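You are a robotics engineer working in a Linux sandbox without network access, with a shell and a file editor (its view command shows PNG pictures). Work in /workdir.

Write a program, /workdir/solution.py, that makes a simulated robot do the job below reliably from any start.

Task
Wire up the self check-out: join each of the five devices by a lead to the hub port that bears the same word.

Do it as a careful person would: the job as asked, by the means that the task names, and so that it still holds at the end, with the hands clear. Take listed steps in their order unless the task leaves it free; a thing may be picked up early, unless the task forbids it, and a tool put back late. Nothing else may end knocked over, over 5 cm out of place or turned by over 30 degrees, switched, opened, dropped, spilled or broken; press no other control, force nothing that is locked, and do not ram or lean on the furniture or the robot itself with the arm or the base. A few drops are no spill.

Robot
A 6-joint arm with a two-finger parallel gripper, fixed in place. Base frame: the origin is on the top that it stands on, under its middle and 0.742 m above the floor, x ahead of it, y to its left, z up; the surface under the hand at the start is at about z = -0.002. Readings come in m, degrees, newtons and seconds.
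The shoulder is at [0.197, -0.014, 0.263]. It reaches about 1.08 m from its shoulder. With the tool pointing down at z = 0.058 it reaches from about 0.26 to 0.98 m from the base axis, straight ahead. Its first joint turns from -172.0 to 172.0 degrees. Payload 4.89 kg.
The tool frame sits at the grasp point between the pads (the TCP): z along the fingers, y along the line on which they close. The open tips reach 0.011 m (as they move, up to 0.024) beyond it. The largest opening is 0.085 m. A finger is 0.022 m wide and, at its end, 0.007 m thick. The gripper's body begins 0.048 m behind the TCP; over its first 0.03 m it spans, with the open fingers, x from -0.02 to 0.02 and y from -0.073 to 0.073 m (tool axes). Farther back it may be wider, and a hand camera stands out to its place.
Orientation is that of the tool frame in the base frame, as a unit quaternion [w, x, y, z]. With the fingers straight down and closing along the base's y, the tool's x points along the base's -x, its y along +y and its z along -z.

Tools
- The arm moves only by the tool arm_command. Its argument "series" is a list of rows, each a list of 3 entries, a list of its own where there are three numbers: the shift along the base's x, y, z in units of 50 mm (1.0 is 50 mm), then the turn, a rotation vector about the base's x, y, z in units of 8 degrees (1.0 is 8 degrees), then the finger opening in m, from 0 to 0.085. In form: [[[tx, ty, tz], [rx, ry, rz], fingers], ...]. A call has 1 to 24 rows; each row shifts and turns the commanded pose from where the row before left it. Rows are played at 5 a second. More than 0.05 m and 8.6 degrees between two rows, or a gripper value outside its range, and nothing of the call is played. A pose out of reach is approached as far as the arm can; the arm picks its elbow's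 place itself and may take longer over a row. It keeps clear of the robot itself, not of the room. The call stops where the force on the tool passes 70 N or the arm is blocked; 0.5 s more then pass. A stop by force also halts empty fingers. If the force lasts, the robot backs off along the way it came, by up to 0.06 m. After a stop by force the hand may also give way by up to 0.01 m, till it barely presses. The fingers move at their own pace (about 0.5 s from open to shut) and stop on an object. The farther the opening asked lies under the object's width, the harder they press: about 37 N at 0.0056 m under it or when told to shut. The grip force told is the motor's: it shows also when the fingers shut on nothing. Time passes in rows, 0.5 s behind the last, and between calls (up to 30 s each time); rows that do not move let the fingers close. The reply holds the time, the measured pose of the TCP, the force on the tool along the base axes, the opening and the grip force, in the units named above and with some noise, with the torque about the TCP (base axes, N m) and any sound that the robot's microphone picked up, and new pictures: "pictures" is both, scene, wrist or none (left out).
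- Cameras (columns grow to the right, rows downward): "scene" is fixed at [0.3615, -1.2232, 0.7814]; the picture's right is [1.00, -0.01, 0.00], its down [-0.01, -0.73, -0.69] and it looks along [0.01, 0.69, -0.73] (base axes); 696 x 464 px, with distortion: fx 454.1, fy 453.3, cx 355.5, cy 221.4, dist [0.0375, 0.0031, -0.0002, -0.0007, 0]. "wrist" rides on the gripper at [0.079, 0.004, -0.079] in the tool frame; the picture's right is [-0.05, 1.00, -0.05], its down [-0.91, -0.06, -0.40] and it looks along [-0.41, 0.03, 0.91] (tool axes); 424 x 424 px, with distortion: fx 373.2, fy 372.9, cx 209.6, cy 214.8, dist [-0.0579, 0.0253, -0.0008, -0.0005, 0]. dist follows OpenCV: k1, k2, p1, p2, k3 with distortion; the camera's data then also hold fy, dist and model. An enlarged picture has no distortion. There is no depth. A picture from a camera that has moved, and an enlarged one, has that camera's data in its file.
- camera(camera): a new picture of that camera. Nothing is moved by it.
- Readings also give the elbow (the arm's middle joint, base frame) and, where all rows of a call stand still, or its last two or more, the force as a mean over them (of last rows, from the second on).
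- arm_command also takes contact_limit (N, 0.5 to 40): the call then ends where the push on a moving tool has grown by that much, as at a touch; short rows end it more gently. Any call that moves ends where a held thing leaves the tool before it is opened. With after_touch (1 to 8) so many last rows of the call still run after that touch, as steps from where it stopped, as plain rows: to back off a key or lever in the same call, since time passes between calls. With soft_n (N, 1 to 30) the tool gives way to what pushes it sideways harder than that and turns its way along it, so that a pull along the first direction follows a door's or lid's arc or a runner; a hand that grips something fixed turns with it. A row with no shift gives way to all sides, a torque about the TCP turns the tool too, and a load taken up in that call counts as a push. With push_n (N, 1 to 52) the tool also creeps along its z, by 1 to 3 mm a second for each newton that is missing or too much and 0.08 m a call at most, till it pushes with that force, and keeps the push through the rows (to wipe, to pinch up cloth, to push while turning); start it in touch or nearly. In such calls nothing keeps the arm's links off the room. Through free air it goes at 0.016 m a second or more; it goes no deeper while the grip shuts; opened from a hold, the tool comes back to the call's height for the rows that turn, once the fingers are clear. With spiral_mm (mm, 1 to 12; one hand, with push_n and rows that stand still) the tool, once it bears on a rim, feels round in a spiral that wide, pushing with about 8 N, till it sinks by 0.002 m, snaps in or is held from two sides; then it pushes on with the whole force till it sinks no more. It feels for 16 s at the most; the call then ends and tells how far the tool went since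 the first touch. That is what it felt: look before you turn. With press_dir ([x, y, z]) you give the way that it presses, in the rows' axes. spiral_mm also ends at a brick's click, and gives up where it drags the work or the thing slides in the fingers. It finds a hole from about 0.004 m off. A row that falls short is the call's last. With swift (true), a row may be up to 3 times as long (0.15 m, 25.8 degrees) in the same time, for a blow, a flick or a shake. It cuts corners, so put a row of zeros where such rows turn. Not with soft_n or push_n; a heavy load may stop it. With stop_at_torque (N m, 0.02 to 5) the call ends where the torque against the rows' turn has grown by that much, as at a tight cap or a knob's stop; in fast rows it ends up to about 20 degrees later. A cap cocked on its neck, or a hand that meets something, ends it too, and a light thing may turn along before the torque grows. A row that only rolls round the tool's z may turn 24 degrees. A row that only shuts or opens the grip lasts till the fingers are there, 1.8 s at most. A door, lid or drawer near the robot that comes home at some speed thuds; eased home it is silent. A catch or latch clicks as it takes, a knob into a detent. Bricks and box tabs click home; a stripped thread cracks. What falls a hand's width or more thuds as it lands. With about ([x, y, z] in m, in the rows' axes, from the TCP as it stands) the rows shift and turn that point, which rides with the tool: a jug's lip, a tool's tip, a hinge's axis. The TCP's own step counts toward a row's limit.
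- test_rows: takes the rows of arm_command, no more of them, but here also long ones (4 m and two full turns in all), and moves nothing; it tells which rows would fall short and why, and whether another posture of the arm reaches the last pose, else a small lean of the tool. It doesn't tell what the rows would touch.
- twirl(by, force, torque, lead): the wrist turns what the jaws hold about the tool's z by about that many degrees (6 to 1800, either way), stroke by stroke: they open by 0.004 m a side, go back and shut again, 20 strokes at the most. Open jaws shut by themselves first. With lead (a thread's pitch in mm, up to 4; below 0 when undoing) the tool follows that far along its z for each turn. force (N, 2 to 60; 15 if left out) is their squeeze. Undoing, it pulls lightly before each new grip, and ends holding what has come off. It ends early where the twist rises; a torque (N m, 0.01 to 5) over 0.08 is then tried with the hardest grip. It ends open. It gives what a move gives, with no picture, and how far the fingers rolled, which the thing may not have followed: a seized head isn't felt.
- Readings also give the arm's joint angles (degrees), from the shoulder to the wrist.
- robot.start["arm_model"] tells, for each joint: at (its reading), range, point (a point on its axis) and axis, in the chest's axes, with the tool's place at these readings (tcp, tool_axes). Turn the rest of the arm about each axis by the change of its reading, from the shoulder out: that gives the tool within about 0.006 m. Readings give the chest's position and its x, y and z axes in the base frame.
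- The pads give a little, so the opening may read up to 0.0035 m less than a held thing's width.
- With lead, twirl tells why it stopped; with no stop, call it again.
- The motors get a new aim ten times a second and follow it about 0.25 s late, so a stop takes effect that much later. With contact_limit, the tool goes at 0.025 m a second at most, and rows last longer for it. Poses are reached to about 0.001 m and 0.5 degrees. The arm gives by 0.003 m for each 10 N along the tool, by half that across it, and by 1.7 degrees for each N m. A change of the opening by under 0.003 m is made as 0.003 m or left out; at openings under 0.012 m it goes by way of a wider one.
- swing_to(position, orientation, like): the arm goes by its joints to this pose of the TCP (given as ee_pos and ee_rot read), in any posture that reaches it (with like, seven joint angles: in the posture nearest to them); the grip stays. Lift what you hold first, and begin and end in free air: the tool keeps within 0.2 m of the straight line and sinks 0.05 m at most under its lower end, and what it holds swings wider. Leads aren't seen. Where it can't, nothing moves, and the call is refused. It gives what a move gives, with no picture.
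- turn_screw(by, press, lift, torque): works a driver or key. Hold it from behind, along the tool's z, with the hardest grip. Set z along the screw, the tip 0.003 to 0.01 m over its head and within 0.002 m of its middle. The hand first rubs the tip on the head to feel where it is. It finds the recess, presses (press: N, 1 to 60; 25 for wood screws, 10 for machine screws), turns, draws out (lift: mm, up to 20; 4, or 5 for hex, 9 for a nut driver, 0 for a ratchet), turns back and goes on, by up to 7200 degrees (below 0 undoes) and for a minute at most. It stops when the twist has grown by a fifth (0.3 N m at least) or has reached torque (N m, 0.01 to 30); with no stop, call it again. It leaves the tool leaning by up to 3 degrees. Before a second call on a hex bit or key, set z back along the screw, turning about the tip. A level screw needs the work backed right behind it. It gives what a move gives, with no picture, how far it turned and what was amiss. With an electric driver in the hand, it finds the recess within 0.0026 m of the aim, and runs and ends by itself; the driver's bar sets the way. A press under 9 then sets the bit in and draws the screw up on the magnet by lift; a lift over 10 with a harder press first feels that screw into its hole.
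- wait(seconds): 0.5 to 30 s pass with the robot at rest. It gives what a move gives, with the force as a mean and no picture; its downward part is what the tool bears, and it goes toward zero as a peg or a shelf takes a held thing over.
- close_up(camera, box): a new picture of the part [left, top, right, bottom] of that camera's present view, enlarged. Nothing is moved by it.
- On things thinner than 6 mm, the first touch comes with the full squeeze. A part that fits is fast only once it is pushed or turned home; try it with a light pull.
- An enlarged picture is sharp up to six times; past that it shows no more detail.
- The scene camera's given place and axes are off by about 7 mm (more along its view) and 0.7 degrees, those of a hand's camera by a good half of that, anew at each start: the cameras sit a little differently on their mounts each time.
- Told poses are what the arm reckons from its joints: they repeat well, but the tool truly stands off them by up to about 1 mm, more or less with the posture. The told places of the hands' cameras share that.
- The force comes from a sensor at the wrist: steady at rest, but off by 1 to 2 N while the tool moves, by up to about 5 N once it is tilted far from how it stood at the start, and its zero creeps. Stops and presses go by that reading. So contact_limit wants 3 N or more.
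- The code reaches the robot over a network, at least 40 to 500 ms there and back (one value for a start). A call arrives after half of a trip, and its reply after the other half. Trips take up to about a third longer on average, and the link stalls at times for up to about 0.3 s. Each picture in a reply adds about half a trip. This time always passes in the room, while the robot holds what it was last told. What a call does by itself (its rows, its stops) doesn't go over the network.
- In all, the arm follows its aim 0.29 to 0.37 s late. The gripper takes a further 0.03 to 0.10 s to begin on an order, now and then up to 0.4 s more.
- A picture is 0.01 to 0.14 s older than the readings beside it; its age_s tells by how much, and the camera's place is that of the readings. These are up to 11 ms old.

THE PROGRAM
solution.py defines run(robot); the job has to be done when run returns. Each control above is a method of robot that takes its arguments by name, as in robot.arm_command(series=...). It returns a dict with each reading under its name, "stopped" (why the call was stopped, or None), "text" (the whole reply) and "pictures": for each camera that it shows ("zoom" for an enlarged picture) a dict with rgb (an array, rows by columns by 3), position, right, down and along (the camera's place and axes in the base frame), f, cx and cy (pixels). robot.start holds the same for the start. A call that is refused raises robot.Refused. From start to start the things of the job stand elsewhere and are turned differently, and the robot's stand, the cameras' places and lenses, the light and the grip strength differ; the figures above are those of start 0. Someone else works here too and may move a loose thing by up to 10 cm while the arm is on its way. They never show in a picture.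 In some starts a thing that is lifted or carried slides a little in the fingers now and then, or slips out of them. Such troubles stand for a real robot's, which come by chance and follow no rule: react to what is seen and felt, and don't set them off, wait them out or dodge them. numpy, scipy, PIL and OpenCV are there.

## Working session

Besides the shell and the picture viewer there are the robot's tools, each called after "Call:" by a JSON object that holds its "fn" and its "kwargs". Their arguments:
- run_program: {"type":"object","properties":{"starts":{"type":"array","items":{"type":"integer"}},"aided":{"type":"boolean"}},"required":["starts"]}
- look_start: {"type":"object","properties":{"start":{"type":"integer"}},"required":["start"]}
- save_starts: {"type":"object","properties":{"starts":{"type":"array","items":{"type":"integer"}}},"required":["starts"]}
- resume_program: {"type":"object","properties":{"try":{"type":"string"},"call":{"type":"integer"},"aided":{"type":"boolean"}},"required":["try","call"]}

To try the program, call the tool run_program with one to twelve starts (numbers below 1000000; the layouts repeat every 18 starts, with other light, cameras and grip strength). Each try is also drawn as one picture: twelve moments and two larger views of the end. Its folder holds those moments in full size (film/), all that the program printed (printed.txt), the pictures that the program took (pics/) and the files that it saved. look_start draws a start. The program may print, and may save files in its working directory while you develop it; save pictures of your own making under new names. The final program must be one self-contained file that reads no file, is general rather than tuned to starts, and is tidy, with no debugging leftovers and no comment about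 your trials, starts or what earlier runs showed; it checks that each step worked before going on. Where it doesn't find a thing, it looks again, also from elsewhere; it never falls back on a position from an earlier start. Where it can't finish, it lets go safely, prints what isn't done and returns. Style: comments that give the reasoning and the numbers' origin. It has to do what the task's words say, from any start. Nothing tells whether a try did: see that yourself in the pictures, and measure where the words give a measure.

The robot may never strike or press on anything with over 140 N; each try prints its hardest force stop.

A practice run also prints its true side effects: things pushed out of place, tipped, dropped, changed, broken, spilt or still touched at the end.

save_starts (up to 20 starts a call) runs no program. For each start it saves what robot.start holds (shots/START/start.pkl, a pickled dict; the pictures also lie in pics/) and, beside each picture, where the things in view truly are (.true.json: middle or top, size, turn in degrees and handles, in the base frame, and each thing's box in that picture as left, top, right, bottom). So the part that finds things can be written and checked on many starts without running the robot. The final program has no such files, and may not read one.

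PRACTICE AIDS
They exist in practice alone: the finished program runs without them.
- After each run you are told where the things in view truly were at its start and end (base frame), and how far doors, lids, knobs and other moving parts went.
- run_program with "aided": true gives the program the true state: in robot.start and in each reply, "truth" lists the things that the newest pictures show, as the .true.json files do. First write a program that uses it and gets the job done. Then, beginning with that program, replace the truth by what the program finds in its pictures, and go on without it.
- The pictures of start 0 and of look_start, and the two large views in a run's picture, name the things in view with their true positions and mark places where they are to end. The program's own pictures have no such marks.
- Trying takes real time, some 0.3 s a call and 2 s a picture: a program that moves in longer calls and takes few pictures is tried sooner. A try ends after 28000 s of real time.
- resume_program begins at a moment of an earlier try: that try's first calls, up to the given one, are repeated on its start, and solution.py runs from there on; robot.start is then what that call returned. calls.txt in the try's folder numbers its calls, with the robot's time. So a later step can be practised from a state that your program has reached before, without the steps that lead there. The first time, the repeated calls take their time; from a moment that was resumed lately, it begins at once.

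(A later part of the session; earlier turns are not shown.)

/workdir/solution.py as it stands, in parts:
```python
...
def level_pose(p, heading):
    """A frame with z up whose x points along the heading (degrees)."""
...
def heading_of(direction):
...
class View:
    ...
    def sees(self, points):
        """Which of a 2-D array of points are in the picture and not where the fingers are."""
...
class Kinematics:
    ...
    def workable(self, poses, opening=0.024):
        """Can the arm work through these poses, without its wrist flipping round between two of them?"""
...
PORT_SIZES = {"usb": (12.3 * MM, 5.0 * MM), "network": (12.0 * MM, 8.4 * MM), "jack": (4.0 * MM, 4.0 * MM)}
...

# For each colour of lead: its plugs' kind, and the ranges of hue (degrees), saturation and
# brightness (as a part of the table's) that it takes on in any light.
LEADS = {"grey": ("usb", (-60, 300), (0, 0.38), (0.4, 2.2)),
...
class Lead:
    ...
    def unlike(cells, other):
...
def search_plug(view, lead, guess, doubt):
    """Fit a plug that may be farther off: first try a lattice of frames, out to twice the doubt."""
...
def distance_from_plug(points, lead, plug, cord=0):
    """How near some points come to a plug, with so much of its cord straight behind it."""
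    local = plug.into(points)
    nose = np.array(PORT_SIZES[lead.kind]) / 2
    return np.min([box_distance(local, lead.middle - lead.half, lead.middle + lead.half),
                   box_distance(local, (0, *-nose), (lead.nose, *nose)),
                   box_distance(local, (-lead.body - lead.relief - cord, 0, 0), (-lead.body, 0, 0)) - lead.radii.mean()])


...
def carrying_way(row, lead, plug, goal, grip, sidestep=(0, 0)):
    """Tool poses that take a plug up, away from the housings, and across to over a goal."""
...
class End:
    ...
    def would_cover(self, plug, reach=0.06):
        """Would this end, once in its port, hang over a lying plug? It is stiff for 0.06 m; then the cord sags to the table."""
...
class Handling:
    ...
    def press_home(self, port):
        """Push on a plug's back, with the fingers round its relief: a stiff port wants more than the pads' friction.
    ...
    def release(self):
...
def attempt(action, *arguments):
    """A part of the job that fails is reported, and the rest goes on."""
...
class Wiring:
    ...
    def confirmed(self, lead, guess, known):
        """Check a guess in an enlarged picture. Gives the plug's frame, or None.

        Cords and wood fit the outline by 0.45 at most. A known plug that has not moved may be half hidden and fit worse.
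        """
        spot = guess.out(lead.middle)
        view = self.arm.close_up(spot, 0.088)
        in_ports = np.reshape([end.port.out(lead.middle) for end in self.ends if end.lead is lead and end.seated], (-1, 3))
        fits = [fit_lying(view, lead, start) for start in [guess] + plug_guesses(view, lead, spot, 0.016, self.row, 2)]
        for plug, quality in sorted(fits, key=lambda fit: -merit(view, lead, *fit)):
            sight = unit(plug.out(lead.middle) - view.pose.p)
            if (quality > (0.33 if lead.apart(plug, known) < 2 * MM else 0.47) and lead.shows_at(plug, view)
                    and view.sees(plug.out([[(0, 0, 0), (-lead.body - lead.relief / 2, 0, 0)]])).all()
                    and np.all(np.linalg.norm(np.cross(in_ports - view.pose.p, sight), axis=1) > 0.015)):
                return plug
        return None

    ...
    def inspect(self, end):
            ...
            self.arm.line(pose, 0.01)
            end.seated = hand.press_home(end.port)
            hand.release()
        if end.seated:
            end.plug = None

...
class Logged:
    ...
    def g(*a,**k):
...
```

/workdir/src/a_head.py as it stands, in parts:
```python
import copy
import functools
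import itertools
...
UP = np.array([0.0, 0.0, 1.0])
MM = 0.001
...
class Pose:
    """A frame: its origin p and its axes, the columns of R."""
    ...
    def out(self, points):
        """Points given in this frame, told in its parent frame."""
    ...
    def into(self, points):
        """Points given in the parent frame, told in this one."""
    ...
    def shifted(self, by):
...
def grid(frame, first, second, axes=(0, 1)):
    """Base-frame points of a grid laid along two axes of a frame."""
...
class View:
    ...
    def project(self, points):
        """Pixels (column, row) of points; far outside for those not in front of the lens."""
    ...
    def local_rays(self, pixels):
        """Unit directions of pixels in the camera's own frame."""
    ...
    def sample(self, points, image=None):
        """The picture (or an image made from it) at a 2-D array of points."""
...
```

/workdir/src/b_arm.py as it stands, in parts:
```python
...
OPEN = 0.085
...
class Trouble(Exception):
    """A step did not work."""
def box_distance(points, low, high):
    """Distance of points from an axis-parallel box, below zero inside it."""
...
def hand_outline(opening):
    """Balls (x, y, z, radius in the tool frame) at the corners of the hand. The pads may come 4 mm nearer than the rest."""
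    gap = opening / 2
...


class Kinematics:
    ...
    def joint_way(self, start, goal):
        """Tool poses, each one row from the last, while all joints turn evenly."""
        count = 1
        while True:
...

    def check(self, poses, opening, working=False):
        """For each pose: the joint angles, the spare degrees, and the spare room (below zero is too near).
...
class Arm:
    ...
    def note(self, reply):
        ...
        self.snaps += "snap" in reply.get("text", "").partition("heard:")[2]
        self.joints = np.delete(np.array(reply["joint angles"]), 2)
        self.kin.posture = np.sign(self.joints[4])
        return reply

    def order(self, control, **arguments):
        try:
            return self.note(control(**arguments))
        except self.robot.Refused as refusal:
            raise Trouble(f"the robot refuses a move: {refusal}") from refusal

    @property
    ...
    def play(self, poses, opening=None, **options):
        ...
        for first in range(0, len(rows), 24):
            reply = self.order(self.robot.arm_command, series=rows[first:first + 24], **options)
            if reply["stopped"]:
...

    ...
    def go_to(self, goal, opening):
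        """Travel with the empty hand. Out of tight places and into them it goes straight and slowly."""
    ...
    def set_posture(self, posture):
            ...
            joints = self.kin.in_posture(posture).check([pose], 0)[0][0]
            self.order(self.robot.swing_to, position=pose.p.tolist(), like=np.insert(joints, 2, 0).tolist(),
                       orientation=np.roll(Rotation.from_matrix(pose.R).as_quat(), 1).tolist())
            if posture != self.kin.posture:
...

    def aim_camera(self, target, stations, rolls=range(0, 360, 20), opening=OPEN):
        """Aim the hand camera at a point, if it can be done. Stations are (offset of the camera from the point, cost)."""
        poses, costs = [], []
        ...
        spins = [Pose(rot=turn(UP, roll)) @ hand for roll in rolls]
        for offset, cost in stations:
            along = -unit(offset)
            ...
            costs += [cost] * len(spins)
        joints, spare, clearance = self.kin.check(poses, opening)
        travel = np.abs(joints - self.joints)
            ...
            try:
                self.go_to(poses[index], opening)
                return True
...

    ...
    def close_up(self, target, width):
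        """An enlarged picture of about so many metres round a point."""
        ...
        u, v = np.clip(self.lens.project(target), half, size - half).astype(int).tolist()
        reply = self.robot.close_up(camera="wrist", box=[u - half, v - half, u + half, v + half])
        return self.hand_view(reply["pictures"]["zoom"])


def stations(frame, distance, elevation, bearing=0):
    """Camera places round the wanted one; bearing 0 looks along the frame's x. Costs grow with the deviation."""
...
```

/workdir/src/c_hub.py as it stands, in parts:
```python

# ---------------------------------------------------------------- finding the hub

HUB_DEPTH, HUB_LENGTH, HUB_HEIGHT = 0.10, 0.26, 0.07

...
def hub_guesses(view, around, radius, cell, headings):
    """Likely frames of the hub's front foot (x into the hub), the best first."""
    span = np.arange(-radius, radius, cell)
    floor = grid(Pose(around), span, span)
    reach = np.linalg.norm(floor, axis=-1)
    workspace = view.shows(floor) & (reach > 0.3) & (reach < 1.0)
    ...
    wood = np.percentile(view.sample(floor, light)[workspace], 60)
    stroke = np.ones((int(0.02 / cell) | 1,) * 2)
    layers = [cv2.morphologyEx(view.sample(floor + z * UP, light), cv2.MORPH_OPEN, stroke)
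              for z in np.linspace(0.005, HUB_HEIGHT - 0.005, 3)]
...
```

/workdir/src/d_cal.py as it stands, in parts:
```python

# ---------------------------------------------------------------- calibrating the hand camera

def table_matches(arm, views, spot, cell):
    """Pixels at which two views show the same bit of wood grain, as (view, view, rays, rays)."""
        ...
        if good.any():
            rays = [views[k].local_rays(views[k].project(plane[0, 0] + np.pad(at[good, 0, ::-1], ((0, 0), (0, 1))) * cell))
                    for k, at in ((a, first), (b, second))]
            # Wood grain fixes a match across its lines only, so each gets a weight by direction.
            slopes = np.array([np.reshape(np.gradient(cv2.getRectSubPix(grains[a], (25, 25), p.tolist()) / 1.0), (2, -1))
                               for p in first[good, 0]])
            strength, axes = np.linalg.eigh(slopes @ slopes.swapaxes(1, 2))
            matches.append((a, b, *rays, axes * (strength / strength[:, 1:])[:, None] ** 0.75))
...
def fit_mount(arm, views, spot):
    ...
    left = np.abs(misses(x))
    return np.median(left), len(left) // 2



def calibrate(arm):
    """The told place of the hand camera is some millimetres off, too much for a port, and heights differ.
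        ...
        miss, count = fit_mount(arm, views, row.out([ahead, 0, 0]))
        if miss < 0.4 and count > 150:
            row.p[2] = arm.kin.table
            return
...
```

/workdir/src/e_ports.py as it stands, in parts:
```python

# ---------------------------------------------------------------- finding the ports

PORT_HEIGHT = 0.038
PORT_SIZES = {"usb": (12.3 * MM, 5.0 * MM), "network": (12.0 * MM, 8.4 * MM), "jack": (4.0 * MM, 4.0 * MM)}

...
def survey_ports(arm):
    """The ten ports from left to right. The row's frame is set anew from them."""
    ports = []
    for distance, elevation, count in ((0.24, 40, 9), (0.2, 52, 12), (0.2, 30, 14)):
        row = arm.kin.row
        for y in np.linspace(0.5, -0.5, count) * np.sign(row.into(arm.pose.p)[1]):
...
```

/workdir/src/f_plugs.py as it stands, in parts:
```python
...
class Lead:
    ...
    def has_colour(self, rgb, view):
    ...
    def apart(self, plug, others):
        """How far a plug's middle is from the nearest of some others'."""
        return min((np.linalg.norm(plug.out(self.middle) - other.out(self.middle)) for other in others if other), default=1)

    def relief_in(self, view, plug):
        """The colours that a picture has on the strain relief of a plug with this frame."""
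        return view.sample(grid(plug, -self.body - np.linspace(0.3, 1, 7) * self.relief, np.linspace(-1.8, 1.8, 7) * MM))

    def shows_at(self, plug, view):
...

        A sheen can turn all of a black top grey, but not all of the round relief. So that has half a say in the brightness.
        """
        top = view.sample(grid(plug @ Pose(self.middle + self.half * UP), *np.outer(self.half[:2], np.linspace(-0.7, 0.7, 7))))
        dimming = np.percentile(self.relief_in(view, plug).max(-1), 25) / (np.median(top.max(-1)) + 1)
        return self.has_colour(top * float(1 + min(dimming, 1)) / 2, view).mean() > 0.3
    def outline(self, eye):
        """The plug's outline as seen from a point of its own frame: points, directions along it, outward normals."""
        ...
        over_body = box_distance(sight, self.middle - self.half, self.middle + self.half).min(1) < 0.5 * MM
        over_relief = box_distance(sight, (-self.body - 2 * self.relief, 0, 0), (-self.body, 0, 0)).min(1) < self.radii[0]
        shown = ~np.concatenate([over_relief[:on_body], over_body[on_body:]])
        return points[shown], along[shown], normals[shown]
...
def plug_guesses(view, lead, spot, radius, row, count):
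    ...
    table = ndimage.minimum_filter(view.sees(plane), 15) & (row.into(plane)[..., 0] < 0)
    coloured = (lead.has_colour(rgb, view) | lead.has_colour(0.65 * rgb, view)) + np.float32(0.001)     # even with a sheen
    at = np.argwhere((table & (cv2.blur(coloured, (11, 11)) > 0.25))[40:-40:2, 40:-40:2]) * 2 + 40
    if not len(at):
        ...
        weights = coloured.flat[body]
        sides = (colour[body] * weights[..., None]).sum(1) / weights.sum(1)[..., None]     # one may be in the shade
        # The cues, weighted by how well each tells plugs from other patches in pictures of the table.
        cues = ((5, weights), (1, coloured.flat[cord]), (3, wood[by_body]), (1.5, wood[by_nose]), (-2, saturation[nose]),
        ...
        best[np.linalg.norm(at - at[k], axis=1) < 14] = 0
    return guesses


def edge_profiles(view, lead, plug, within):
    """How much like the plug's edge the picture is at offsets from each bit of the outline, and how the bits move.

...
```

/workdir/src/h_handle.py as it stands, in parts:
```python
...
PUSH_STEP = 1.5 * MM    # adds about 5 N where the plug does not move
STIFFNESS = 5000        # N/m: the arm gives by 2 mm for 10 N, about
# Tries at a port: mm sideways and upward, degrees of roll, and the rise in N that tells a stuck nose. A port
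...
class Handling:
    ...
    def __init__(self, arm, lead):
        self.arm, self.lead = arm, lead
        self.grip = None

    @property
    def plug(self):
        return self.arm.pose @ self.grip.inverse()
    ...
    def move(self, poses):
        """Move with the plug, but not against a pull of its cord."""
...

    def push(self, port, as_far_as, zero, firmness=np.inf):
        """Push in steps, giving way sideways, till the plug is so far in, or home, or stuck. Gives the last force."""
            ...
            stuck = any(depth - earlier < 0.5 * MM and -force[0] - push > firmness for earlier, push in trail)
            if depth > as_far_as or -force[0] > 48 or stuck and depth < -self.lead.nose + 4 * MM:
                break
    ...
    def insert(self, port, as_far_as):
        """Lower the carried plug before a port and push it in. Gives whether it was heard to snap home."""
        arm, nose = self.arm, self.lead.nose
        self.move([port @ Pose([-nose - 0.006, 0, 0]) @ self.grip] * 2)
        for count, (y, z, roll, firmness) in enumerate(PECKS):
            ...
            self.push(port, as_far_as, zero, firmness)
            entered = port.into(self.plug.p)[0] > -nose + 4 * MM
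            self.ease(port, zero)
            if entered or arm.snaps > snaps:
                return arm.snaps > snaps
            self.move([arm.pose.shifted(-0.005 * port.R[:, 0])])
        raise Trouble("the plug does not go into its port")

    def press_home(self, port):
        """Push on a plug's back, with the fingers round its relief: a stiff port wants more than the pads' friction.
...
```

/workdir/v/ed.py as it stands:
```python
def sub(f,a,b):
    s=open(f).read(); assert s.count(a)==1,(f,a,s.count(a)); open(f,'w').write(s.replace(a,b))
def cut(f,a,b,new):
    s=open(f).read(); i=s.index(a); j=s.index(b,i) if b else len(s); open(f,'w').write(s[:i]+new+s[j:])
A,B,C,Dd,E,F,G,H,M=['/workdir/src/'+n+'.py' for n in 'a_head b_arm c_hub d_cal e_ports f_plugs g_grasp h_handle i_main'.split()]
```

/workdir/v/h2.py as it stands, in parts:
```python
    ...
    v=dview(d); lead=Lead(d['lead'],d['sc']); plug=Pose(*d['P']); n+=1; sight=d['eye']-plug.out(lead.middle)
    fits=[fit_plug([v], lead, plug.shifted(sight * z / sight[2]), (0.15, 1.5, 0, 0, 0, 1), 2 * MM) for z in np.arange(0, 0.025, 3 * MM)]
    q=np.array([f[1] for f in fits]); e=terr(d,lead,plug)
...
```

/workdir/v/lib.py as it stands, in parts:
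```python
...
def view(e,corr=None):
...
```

```bash
cd /workdir && cp -r src /tmp/src_023 && cat > /tmp/e1.py <<'EOF'
exec(open('v/ed.py').read())
# --- handling fixes
sub(H,'''        self.arm, self.lead = arm, lead
        self.grip = None
''','''        self.arm, self.lead = arm, lead
        self.grip = None
        # A nose that misses stops at its own length, and a port's catch begins 4 mm from home. Half way it is inside.
        self.inside = -(lead.nose + 4 * MM) / 2
''')
sub(H,'''stuck and depth < -self.lead.nose + 4 * MM:''','''stuck and depth < self.inside:''')
sub(H,'''-force[0] > 48 or''','''-force[0] > MOST_PUSH or''')
sub(H,'''STIFFNESS = 5000 ''','''MOST_PUSH = 48          # N: the stiffest push fits take 45
STIFFNESS = 5000 ''')
sub(H,'''            entered = port.into(self.plug.p)[0] > -nose + 4 * MM
''','''            entered = port.into(self.plug.p)[0] > self.inside
''')
sub(H,'''        arm, nose = self.arm, self.lead.nose
''','''        arm, nose, width = self.arm, self.lead.nose, self.arm.width
''')
sub(H,'''            self.move([arm.pose.shifted(-0.005 * port.R[:, 0])])
''','''            self.move([arm.pose.shifted(-0.005 * port.R[:, 0])])
            if arm.width < width - 2.5 * MM:
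                raise Trouble("the plug has rolled over in the fingers")
''')
sub(H,'''                for z in np.arange(0, 0.025, 3 * MM)]''','''                for z in (0, *np.arange(6, 25, 3) * MM)]         # a cord is nearly 6 mm thick''')
sub(H,'''    def push(self, port, as_far_as, zero, firmness=np.inf):''','''    def push(self, port, as_far_as, zero, firmness=np.inf):''')
EOF
python3 /tmp/e1.py; awk 'length>120{print FILENAME": "FNR": "length}' src/*.py; python3 -m pyflakes --version; python3 -m pycodestyle --version; python3 -m flake8 --version; cat dev/log.py dev/t.py | head -120
```

```text
src/b_arm.py: 28: 124
src/b_arm.py: 274: 122
src/d_cal.py: 29: 123
src/d_cal.py: 32: 121
src/f_plugs.py: 51: 124
src/f_plugs.py: 55: 121
src/f_plugs.py: 60: 124
src/f_plugs.py: 62: 127
src/f_plugs.py: 89: 122
src/f_plugs.py: 119: 123
src/f_plugs.py: 142: 121
src/f_plugs.py: 176: 128
src/f_plugs.py: 241: 121
src/f_plugs.py: 256: 132
src/g_grasp.py: 44: 121
src/g_grasp.py: 66: 125
src/g_grasp.py: 110: 128
src/g_grasp.py: 131: 128
src/g_grasp.py: 154: 125
src/g_grasp.py: 212: 128
src/g_grasp.py: 217: 124
src/g_grasp.py: 229: 123
src/g_grasp.py: 246: 129
src/h_handle.py: 44: 125
src/h_handle.py: 86: 125
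src/i_main.py: 42: 121
src/i_main.py: 46: 123
src/i_main.py: 164: 125

import pickle, time, traceback
class Logged:
    def __init__(s,robot):
        s._r=robot; s.start=robot.start; s.Refused=robot.Refused; s.log=[]; s.n=0; s.npic=len(robot.start['pictures']); s.tag=''
        s.log.append(dict(call=0,name='start',tag='',out=s._strip(robot.start)))
    def _strip(s,o):
        o=dict(o); o['pictures']={c:{k:v for k,v in p.items() if k!='rgb'} for c,p in o.get('pictures',{}).items()}; return o
    def __getattr__(s,name):
        def f(**k):
            o=getattr(s._r,name)(**k); s.n+=1
            e=dict(call=s.n,name=name,args=k,tag=s.tag,out=s._strip(o))
            for c,p in o.get('pictures',{}).items():
                e['pic']=s.npic; s.npic+=1
            s.log.append(e); s.last=o
            return o
        return f
    def mark(s,tag,**k):
        s.tag=tag; s.log.append(dict(call=s.n,name='mark',tag=tag,data=k))
    def save(s): pickle.dump(s.log,open('log.pkl','wb'))

np.set_printoptions(suppress=True,linewidth=200,precision=1)
RB=[]; SN=[]; CUR={}
def wrap(cls,name,before=None,after=None):
    f=getattr(cls,name)
    def g(*a,**k):
        if before: before(*a,**k)
        r=f(*a,**k)
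        if after: after(r,*a,**k)
        return r
    setattr(cls,name,g)
def pd(P): return None if P is None else (P.p.tolist(),P.R.tolist())
def dif(A,B): D=A.inverse()@B; return np.r_[D.p*1000,np.degrees(to_rotvec(D.R))]
def true_of(lead,P):
    T=[t for t in RB[0].last.get('truth',[]) if t['name']==lead.name+' plug']
    if not T: return ''
    c=P.out([(lead.nose-lead.body-lead.relief)/2,0,0]); t=min(T,key=lambda t:np.linalg.norm(t['centre']-c))
    return 'T %s y%.0f t%.0f'%(((t['centre']-c)@P.R*1000).round(1),(t['yaw']+90-heading_of(P.R[:,0])+180)%360-180,t['tilt'])
def pidx(w,e): return sorted(w.ends,key=lambda e:-w.row.into(e.port.p)[1]).index(e)
def gname(lead,G):
    for c in SQUARE_GRIPS+ROUGH_GRIPS:
        g=side_grip(lead,*c)
        if np.allclose(g.p,G.p) and np.allclose(g.R,G.R): return c
def state(w):
    a=w.arm
    return dict(cp=a.correction.p.tolist(),cR=a.correction.R.tolist(),table=float(a.kin.table),hp=w.row.p.tolist(),hR=w.row.R.tolist(),
       ports=[(e.lead.kind,e.port.p.tolist()) for e in sorted(w.ends,key=lambda e:-w.row.into(e.port.p)[1])],ends=[(pd(e.plug),bool(e.seated),e.tries) for e in w.ends])
def _b(w,*a):
    RB[0].mark('state',state=state(w)); CUR['steps']=CUR.get('steps',0)+1
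    if CUR['steps']>STEPS or RB[0].n>CALLS: raise RuntimeError('CUT')
wrap(Wiring,'step',_b)
def _b(w,plan):
    e=plan.end; RB[0].mark('job',k=pidx(w,e),lead=e.lead.name)
    print('== [%d] %d %s'%(RB[0].n,pidx(w,e),e.lead.name),gname(e.lead,plan.grip),'o%.0f'%((plan.opening-e.lead.width)*1e3),'post',plan.posture,'ss %s'%(plan.sidestep,) if any(plan.sidestep) else '','at',dif(e.port,e.plug)[[0,1,5]].round(),'-> %s'%dif(e.port,plan.resting_place)[[0,1,5]].round() if plan.resting_place else 'FIX' if e.regrip else '')
wrap(Wiring,'carry_out',_b)
wrap(Wiring,'look_at',lambda w,spot,*a,**k:RB[0].mark('look',spot=spot,a=a,state=state(w)))
def _b(h,P): RB[0].mark('view',P=pd(P),lead=h.lead.name,held=h.grip is not None)
def _a(v,h,P): CUR['v']=v; CUR['P']=P
wrap(Handling,'view_of',_b,_a)
def _a(r,h,plug,grip,*a): print('  took',dif(grip.inverse(),h.grip.inverse()),'w %.1f/%.1f'%(h.arm.width*1e3,h.lead.width*1e3),'gf',RB[0].last['grip_force'],'moved',dif(plug,h.plug)[[0,1,2,5]])
wrap(Handling,'take',None,_a)
def _a(r,h,*a): print('  hand',dif(CUR['P'],h.plug),'q %.2f'%fit_quality(CUR['v'],h.lead,h.plug),'w %.1f'%(h.arm.width*1e3),true_of(h.lead,h.plug))
wrap(Handling,'look_in_hand',None,_a)
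def _b(h,*a): CUR['n']=len(RB[0].log)
def _a(r,h,port,far,zero,*a):
    s=''
    for e in RB[0].log[CUR['n']:]:
        if 'ee_pos' not in e.get('out',{}): continue
        o=e['out']; p=port.into((pose_of(o)@h.grip.inverse()).p)*1000; f=(o['ft_force']-zero)@port.R
        if f[0]<-1: s+=' %.1f:%.0f'%(p[0],-f[0])+('(%.0f,%.0f)'%tuple(f[1:]) if abs(f[1:]).max()>3 else '')
        s+='*' if 'snap' in o['text'] else ''
    print('  push',s,'| yz',p[1:])
wrap(Handling,'push',_b,_a)
def resumed(arm):
    S=STATE
    arm.correction=Pose(S['cp'],S['cR']); arm.kin.table=S['table']; arm.kin.row=Pose(S['hp'],S['hR'])
    PP=[Port(k,np.array(p)) for k,p in S['ports']]
    w=Wiring(arm,[(PP[a],PP[b]) for a,b in ((2,1),(3,0),(4,9),(5,8),(6,7))])
    for e,(p,s,t) in zip(w.ends,S.get('ends',[])): e.plug,e.seated,e.tries=p and Pose(*p),s,t
    return w
def _a(r,w,e): print('  gap',pidx(w,e),r and round(r*1000,1),true_of(e.lead,e.port))
wrap(Wiring,'gap_at',lambda w,e:RB[0].mark('gap',k=pidx(w,e),lead=e.lead.name),_a)
wrap(Handling,'press_home',lambda *a:print('  PRESS HOME'))
wrap(Handling,'pull_cord',lambda h,way:print('  PULL CORD',h.lead.name,RB[0].n,h.arm.kin.row.into([way[0].p,way[-1].p]).ravel()*1000))
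_run=run
if STATE: survey=resumed
def run(robot):
    robot=Logged(robot); RB.append(robot)
    if 'arm_model' not in robot.start: robot.start['arm_model']=MODEL
    try: _run(robot)
    except Exception: print(traceback.format_exc())
    robot.save()
    print('.'*2600)
STEPS=30; CALLS=1300
python3.13: No module named pyflakes
python3.13: No module named pycodestyle
python3.13: No module named flake8
```

```bash
cd /workdir && cat > /tmp/e2.py <<'EOF'
exec(open('v/ed.py').read())
sub(A,'''import copy
import functools''','''"""Wire up the self check-out: join each of the five devices to the hub port that bears the same word.

1. Find the hub, and calibrate the hand camera and the table's height on the wood grain.
2. Measure the ten ports by crossing lines of sight, and pair them by their kind and the word over them.
3. Find the plugs by colour and outline. Take each where it lies, or first lay it down at a better place,
   and push it into its port by feel till it snaps home.
4. Look at every port. What is not home is pressed home, or is done again in the next round.

Lengths are in metres, angles in degrees and forces in newtons, unless told otherwise. The sizes of the hand, the hub,
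the ports and the plugs are nominal ones, from the robot's description or measured in pictures. All places are
found anew with the cameras.
"""
import copy
import functools''')
sub(B,'''    """Balls (x, y, z, radius in the tool frame) at the corners of the hand. The pads may come 4 mm nearer than the rest."""''',
      '''    """Balls (x, y, z, radius in the tool frame) at the hand's corners. The pads may come 4 mm nearer than the rest."""''')
sub(B,'''        """Aim the hand camera at a point, if it can be done. Stations are (offset of the camera from the point, cost)."""''',
      '''        """Aim the hand camera at a point, if it can be done. Stations are (its offset from the point, cost)."""''')
sub(B,'''    def order(self, control, **arguments):
        try:
            return self.note(control(**arguments))
        except self.robot.Refused as refusal:
            raise Trouble(f"the robot refuses a move: {refusal}") from refusal
''','''    def call(self, control, **arguments):
        try:
            return control(**arguments)
        except self.robot.Refused as refusal:
            raise Trouble(f"the robot refuses a call: {refusal}") from refusal
''')
sub(B,'''reply = self.order(self.robot.arm_command, series=rows[first:first + 24], **options)''','''reply = self.note(self.call(self.robot.arm_command, series=rows[first:first + 24], **options))''')
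sub(B,'''            self.order(self.robot.swing_to, position=pose.p.tolist(), like=np.insert(joints, 2, 0).tolist(),
                       orientation=np.roll(Rotation.from_matrix(pose.R).as_quat(), 1).tolist())''',
'''            self.note(self.call(self.robot.swing_to, position=pose.p.tolist(), like=np.insert(joints, 2, 0).tolist(),
                                orientation=np.roll(Rotation.from_matrix(pose.R).as_quat(), 1).tolist()))''')
sub(B,'''reply = self.robot.close_up(camera="wrist", box=''','''reply = self.call(self.robot.close_up, camera="wrist", box=''')
sub(B,'''        """Tool poses, each one row from the last, while all joints turn evenly."""''',
      '''        """Tool poses while all joints turn evenly, each within a row's 0.05 m and 8.6 degrees of the last."""''')
sub(B,'''        self.joints = np.delete(np.array(reply["joint angles"]), 2)
''','''        self.joints = np.delete(np.array(reply["joint angles"]), 2)     # the third of the seven told is fixed
''')
sub(B,'''def stations(frame, distance, elevation, bearing=0):''','''def stations(frame, distance, elevation, bearing=0):''')
sub(B,'''    def aim_camera(self, target, stations, rolls=range(0, 360, 20), opening=OPEN):
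        """Aim the hand camera at a point, if it can be done. Stations are (its offset from the point, cost)."""''','''    def aim_camera(self, target, choices, rolls=range(0, 360, 20)):
        """Aim the hand camera at a point, if it can be done. The choices are (its offset from the point, cost)."""''')
sub(B,'''for offset, cost in stations:''','''for offset, cost in choices:''')
sub(B,'''joints, spare, clearance = self.kin.check(poses, opening)''','''joints, spare, clearance = self.kin.check(poses, OPEN)''')
sub(B,'''self.go_to(poses[index], opening)''','''self.go_to(poses[index], OPEN)''')

sub(C,'''
# ---------------------------------------------------------------- finding the hub''','''

# ---------------------------------------------------------------- finding the hub''')
sub(C,'''    return guesses



def''','''    return guesses


def''')
sub(C,'''    """Likely frames of the hub's front foot (x into the hub), the best first."""''','''    """Likely frames of the hub's front foot (x into the hub), the best first.

    The hub is a dark box within the arm's reach, with light table before it and a light name along its top's front.
    """''')
sub(C,'''    stroke = np.ones((int(0.02 / cell) | 1,) * 2)
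''','''    stroke = np.ones((int(0.02 / cell) | 1,) * 2)       # wider than any letter's stroke, so an opening wipes them out
''')
sub(Dd,'''
# ---------------------------------------------------------------- calibrating''','''

# ---------------------------------------------------------------- calibrating''')
sub(Dd,'''len(left) // 2



def''','''len(left) // 2


def''')
sub(Dd,'''            rays = [views[k].local_rays(views[k].project(plane[0, 0] + np.pad(at[good, 0, ::-1], ((0, 0), (0, 1))) * cell))
                    for k, at in ((a, first), (b, second))]
''','''            spots = [plane[0, 0] + np.pad(at[good, 0, ::-1], ((0, 0), (0, 1))) * cell for at in (first, second)]
            rays = [views[k].local_rays(views[k].project(points)) for k, points in zip((a, b), spots)]
''')
sub(Dd,'''            slopes = np.array([np.reshape(np.gradient(cv2.getRectSubPix(grains[a], (25, 25), p.tolist()) / 1.0), (2, -1))
                               for p in first[good, 0]])
''','''            patches = [cv2.getRectSubPix(grains[a], (25, 25), p.tolist()).astype(float) for p in first[good, 0]]
            slopes = np.array([np.reshape(np.gradient(patch), (2, -1)) for patch in patches])
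''')
sub(Dd,'''        if miss < 0.4 and count > 150:
''','''        if miss < 0.4 and count > 150:      # mm: less than a pixel covers from 0.2 m
''')
sub(E,'''
# ---------------------------------------------------------------- finding the ports''','''

# ---------------------------------------------------------------- finding the ports''')
sub(E,'''PORT_HEIGHT = 0.038
''','''PORT_HEIGHT = 0.038     # over the table, roughly: it only aims the first look
''')
sub(E,'''    """The ten ports from left to right. The row's frame is set anew from them."""''','''    """The ten ports from left to right. The row's frame is set anew from them.

    The devices stand in line with the hub, up to half a metre to each side. Each further sweep looks more closely.
    """''')

sub(F,'''        return min((np.linalg.norm(plug.out(self.middle) - other.out(self.middle)) for other in others if other), default=1)
''','''        middle = plug.out(self.middle)
        return min((np.linalg.norm(other.out(self.middle) - middle) for other in others if other), default=1)
''')
sub(F,'''        return view.sample(grid(plug, -self.body - np.linspace(0.3, 1, 7) * self.relief, np.linspace(-1.8, 1.8, 7) * MM))
''','''        along = -self.body - np.linspace(0.3, 1, 7) * self.relief
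        return view.sample(grid(plug, along, np.linspace(-1.8, 1.8, 7) * MM))
''')
sub(F,'''        A sheen can turn all of a black top grey, but not all of the round relief. So that has half a say in the brightness.
''','''        A sheen can turn all of a black top grey, but not all of the round relief, so that has half a say.
''') if False else None
s=open(F).read()
s=s.replace('''A sheen can turn all of a black top grey, but not all of the round relief. So that has half a say in the brightness.''','''A sheen can turn a whole black top grey, but not the round relief. So that has half a say in the brightness.''')
open(F,'w').write(s)
sub(F,'''        top = view.sample(grid(plug @ Pose(self.middle + self.half * UP), *np.outer(self.half[:2], np.linspace(-0.7, 0.7, 7))))
''','''        spans = np.outer(self.half[:2], np.linspace(-0.7, 0.7, 7))
        top = view.sample(grid(plug @ Pose(self.middle + self.half * UP), *spans))
''')
sub(F,'''        over_relief = box_distance(sight, (-self.body - 2 * self.relief, 0, 0), (-self.body, 0, 0)).min(1) < self.radii[0]
''','''        from_axis = box_distance(sight, (-self.body - 2 * self.relief, 0, 0), (-self.body, 0, 0))
        over_relief = from_axis.min(1) < self.radii[0]
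''')
sub(F,'''    coloured = (lead.has_colour(rgb, view) | lead.has_colour(0.65 * rgb, view)) + np.float32(0.001)     # even with a sheen
''','''    # A sheen can make a plug half as bright again.
    coloured = (lead.has_colour(rgb, view) | lead.has_colour(0.65 * rgb, view)) + np.float32(0.001)
''')
sub(F,'''        sides = (colour[body] * weights[..., None]).sum(1) / weights.sum(1)[..., None]     # one may be in the shade
''','''        sides = (colour[body] * weights[..., None]).sum(1) / weights.sum(1)[..., None]      # one may be in the shade
''')
EOF
python3 /tmp/e2.py; awk 'length>120{print FILENAME": "FNR": "$0}' src/*.py
```

```text
src/f_plugs.py: 147:         cues = ((5, weights), (1, coloured.flat[cord]), (3, wood[by_body]), (1.5, wood[by_nose]), (-2, saturation[nose]),
src/f_plugs.py: 181:         sharp = step / (ndimage.maximum_filter1d(step, 7, axis=1) + 0.05)       # 0.05: about the step that grain and noise make
src/f_plugs.py: 246:     others = (Pose([-5 * MM, 0, 0]), level_pose(2 * lead.middle, 180), level_pose(2 * lead.middle + [6 * MM, 0, 0], 180))
src/f_plugs.py: 261:         best = max((frames[-1] @ level_pose([0, y * MM, 0], bend) for y in (-1, 0, 1) for bend in range(-36, 37, 6)), key=plainness)
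src/g_grasp.py: 44:                    box_distance(local, (-lead.body - lead.relief - cord, 0, 0), (-lead.body, 0, 0)) - lead.radii.mean()])
src/g_grasp.py: 66: CORNER_GRIPS = sorted(itertools.product(range(0, 50, 5), (0, 3, 7), (-30, 30)), key=lambda g: abs(g[0] - 20) / 20 + g[1] / 8)
src/g_grasp.py: 110:         """Would this end, once in its port, hang over a lying plug? It is stiff for 0.06 m; then the cord sags to the table."""
src/g_grasp.py: 131:         return max((view.sample(patch, cords).mean() for view, cords in self.cord_maps if view.sees(patch).all()), default=0.06)
src/g_grasp.py: 154:         """How far back and aside a taken plug has to go, to rise past the plugs in the ports and their cords' stiff ends."""
src/g_grasp.py: 212:                         if kin.workable(carrying_way(kin.row, end.lead, end.plug, place, grip, step) + [place @ grip], opening):
src/g_grasp.py: 217:         """A posture and tool poses that pinch a cord and draw it along the way it lies, till the plug is past the pinch."""
src/g_grasp.py: 229:         """The ends whose turn it may be. Those that go by way of the hub need that port empty, and the ports beside it."""
src/g_grasp.py: 246:             beneath, under_cord, by_cord = ([other for other in lying if other is not end and end.would_cover(other.plug, reach)]
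src/h_handle.py: 44:             poses = poses[np.argmin([np.linalg.norm(pose.out(-0.2 * UP) - self.arm.pose.out(-0.2 * UP)) for pose in poses]):]
src/h_handle.py: 86:         """See how the plug sits now. Between the pads it can slide and pitch; less than the tolerance is taken for noise."""
src/i_main.py: 42:         Cords and wood fit the outline by 0.45 at most. A known plug that has not moved may be half hidden and fit worse.
src/i_main.py: 46:         in_ports = np.reshape([end.port.out(lead.middle) for end in self.ends if end.lead is lead and end.seated], (-1, 3))
src/i_main.py: 164:                 end.plug = level_pose([*hand.plug.p[:2], self.row.p[2] + end.lead.height / 2], heading_of(hand.plug.R[:, 0]))
```

```bash
cd /workdir && cat > /tmp/e3.py <<'EOF'
exec(open('v/ed.py').read())
sub(F,'''        cues = ((5, weights), (1, coloured.flat[cord]), (3, wood[by_body]), (1.5, wood[by_nose]), (-2, saturation[nose]),
                (3.5, np.minimum(*(unlike(by_body, side) for side in sides))),
''','''        cues = ((5, weights), (1, coloured.flat[cord]), (3, wood[by_body]), (1.5, wood[by_nose]),
                (-2, saturation[nose]), (3.5, np.minimum(*(unlike(by_body, side) for side in sides))),
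''')
sub(F,'''        sharp = step / (ndimage.maximum_filter1d(step, 7, axis=1) + 0.05)       # 0.05: about the step that grain and noise make
''','''        sharp = step / (ndimage.maximum_filter1d(step, 7, axis=1) + 0.05)       # grain and noise make steps of 0.05
''')
sub(F,'''    others = (Pose([-5 * MM, 0, 0]), level_pose(2 * lead.middle, 180), level_pose(2 * lead.middle + [6 * MM, 0, 0], 180))
    fits = [first] + [search_plug(view, lead, first[0] @ other, doubt) for other in others]
''','''    others = [Pose([-5 * MM, 0, 0])] + [level_pose([x - lead.body, 0, 0], 180) for x in (0, 6 * MM)]
    fits = [first] + [search_plug(view, lead, first[0] @ other, doubt) for other in others]
''')
sub(F,'''        best = max((frames[-1] @ level_pose([0, y * MM, 0], bend) for y in (-1, 0, 1) for bend in range(-36, 37, 6)), key=plainness)
''','''        onward = (frames[-1] @ level_pose([0, y * MM, 0], bend) for y in (-1, 0, 1) for bend in range(-36, 37, 6))
        best = max(onward, key=plainness)
''')
sub(F,'''# For each colour of lead: its plugs' kind, and the ranges of hue (degrees), saturation and
# brightness (as a part of the table's) that it takes on in any light.''','''# For each colour of lead, the short ones first: its plugs' kind, and the ranges of hue (degrees), saturation
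# and brightness (as a part of the table's) that it takes on in any light.''')
sub(G,'''    nose = np.array(PORT_SIZES[lead.kind]) / 2
''','''    nose, tail = np.array(PORT_SIZES[lead.kind]) / 2, lead.body + lead.relief + cord
''')
sub(G,'''box_distance(local, (-lead.body - lead.relief - cord, 0, 0), (-lead.body, 0, 0)) - lead.radii.mean()])''','''box_distance(local, (-tail, 0, 0), (-lead.body, 0, 0)) - lead.radii.mean()])''')
sub(G,'''CORNER_GRIPS = sorted(itertools.product(range(0, 50, 5), (0, 3, 7), (-30, 30)), key=lambda g: abs(g[0] - 20) / 20 + g[1] / 8)''','''CORNER_GRIPS = sorted(itertools.product(range(0, 50, 5), (0, 3, 7), (-30, 30)),
                      key=lambda g: abs(g[0] - 20) / 20 + g[1] / 8)''')
sub(G,'''"""Would this end, once in its port, hang over a lying plug? It is stiff for 0.06 m; then the cord sags to the table."""''','''"""Would this end, once in its port, hang over a lying plug? It is stiff for 0.06 m; then the cord sags."""''')
sub(G,'''        return max((view.sample(patch, cords).mean() for view, cords in self.cord_maps if view.sees(patch).all()), default=0.06)
''','''        parts = [view.sample(patch, cords).mean() for view, cords in self.cord_maps if view.sees(patch).all()]
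        return max(parts, default=0.06)
''')
sub(G,'''"""How far back and aside a taken plug has to go, to rise past the plugs in the ports and their cords' stiff ends."""''','''"""How far back and aside a taken plug has to go, to rise past the plugs in the ports and their stiff cords."""''')
sub(G,'''                        if kin.workable(carrying_way(kin.row, end.lead, end.plug, place, grip, step) + [place @ grip], opening):
''','''                        way = carrying_way(kin.row, end.lead, end.plug, place, grip, step)
                        if kin.workable(way + [place @ grip], opening):
''')
sub(G,'''"""A posture and tool poses that pinch a cord and draw it along the way it lies, till the plug is past the pinch."""''','''"""A posture and tool poses that pinch a cord and draw it the way it lies, till the plug is past the pinch."""''')
sub(G,'''"""The ends whose turn it may be. Those that go by way of the hub need that port empty, and the ports beside it."""''','''"""The ends whose turn it may be. Those that go by way of the hub need that port and its neighbours empty."""''')
sub(G,'''            beneath, under_cord, by_cord = ([other for other in lying if other is not end and end.would_cover(other.plug, reach)]
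                                            for reach in (0.06, 0.11, 0.17))
''','''            others = [other for other in lying if other is not end]
            beneath, under_cord, by_cord = ([other for other in others if end.would_cover(other.plug, reach)]
                                            for reach in (0.06, 0.11, 0.17))
''')
sub(H,'''            poses = poses[np.argmin([np.linalg.norm(pose.out(-0.2 * UP) - self.arm.pose.out(-0.2 * UP)) for pose in poses]):]
''','''            wrist = self.arm.pose.out(-0.2 * UP)        # tells how far the move has come, even where it only turns
            poses = poses[np.argmin([np.linalg.norm(pose.out(-0.2 * UP) - wrist) for pose in poses]):]
''')
sub(H,'''"""See how the plug sits now. Between the pads it can slide and pitch; less than the tolerance is taken for noise."""''','''"""See how the plug sits now. It can slide and pitch in the pads; less than the tolerance is taken for noise."""''')
sub(M,'''Cords and wood fit the outline by 0.45 at most. A known plug that has not moved may be half hidden and fit worse.''','''Cords and wood fit the outline by 0.45 at most. A known plug that has not moved may be half hidden and fit less.''')
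sub(M,'''        in_ports = np.reshape([end.port.out(lead.middle) for end in self.ends if end.lead is lead and end.seated], (-1, 3))
''','''        seated = [end.port.out(lead.middle) - view.pose.p for end in self.ends if end.lead is lead and end.seated]
''')
sub(M,'''                    and np.all(np.linalg.norm(np.cross(in_ports - view.pose.p, sight), axis=1) > 0.015)):''','''                    and all(np.linalg.norm(np.cross(other, sight)) > 0.015 for other in seated)):''')
sub(M,'''                end.plug = level_pose([*hand.plug.p[:2], self.row.p[2] + end.lead.height / 2], heading_of(hand.plug.R[:, 0]))
''','''                below = [*hand.plug.p[:2], self.row.p[2] + end.lead.height / 2]
                end.plug = level_pose(below, heading_of(hand.plug.R[:, 0]))
''')
sub(M,'''            end.seated = hand.press_home(end.port)
            hand.release()
''','''            end.seated = bool(attempt(hand.press_home, end.port))
            hand.release()
''')
EOF
python3 /tmp/e3.py; awk 'length>120{print FILENAME": "FNR": "$0}' src/*.py; cat src/*.py > solution.py; python3 -c "import solution"; grep -n -B3 -A1 '^# -----' solution.py | grep -c '^[0-9]*-$'; tail -c 50 solution.py | xxd | tail -1; python3 - <<'EOF'
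import ast,re
s=open('/workdir/solution.py').read(); t=ast.parse(s)
names=[n.name for n in ast.walk(t) if isinstance(n,(ast.FunctionDef,ast.ClassDef))]+[x.id for n in t.body if isinstance(n,ast.Assign) for tt in n.targets for x in ast.walk(tt) if isinstance(x,ast.Name)]
print([n for n in names if len(re.findall(r'\b'+n+r'\b',s))<2])
print('\n\n\n\n' in s)
EOF
```

```text
31
['run', '__matmul__']
Truebash: xxd: command not found
```

```bash
cd /workdir && python3 - <<'EOF'
import glob
for k,f in enumerate(sorted(glob.glob('src/*.py'))):
    s=open(f).read().strip('\n')
    while '\n\n\n\n' in s: s=s.replace('\n\n\n\n','\n\n\n')
    open(f,'w').write(('\n\n' if k else '')+s+'\n')
EOF
cat src/*.py > solution.py; python3 -c "import solution; s=open('solution.py').read(); print('\n\n\n\n' in s, len(s.splitlines()))"; grep -n -B3 -A2 '^# -----' solution.py | head -30; ls
```

```text
False 1759
24-MM = 0.001
25-
26-
27:# ---------------------------------------------------------------- geometry
28-
29-def unit(v):
--
140-                         cv2.INTER_LINEAR, borderMode=cv2.BORDER_REPLICATE)
141-
142-
143:# ---------------------------------------------------------------- the arm
144-
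145-OPEN = 0.085
--
475-    return found
476-
477-
478:# ---------------------------------------------------------------- finding the hub
479-
480-HUB_DEPTH, HUB_LENGTH, HUB_HEIGHT = 0.10, 0.26, 0.07
--
548-    raise Trouble("the hub is not to be seen")
549-
550-
551:# ---------------------------------------------------------------- calibrating the hand camera
552-
553-def table_matches(arm, views, spot, cell):
--
636-    raise Trouble("the hand camera's pictures of the table do not agree")
637-
dev
pics
runs
shots
solution.py
src
start0
v
```

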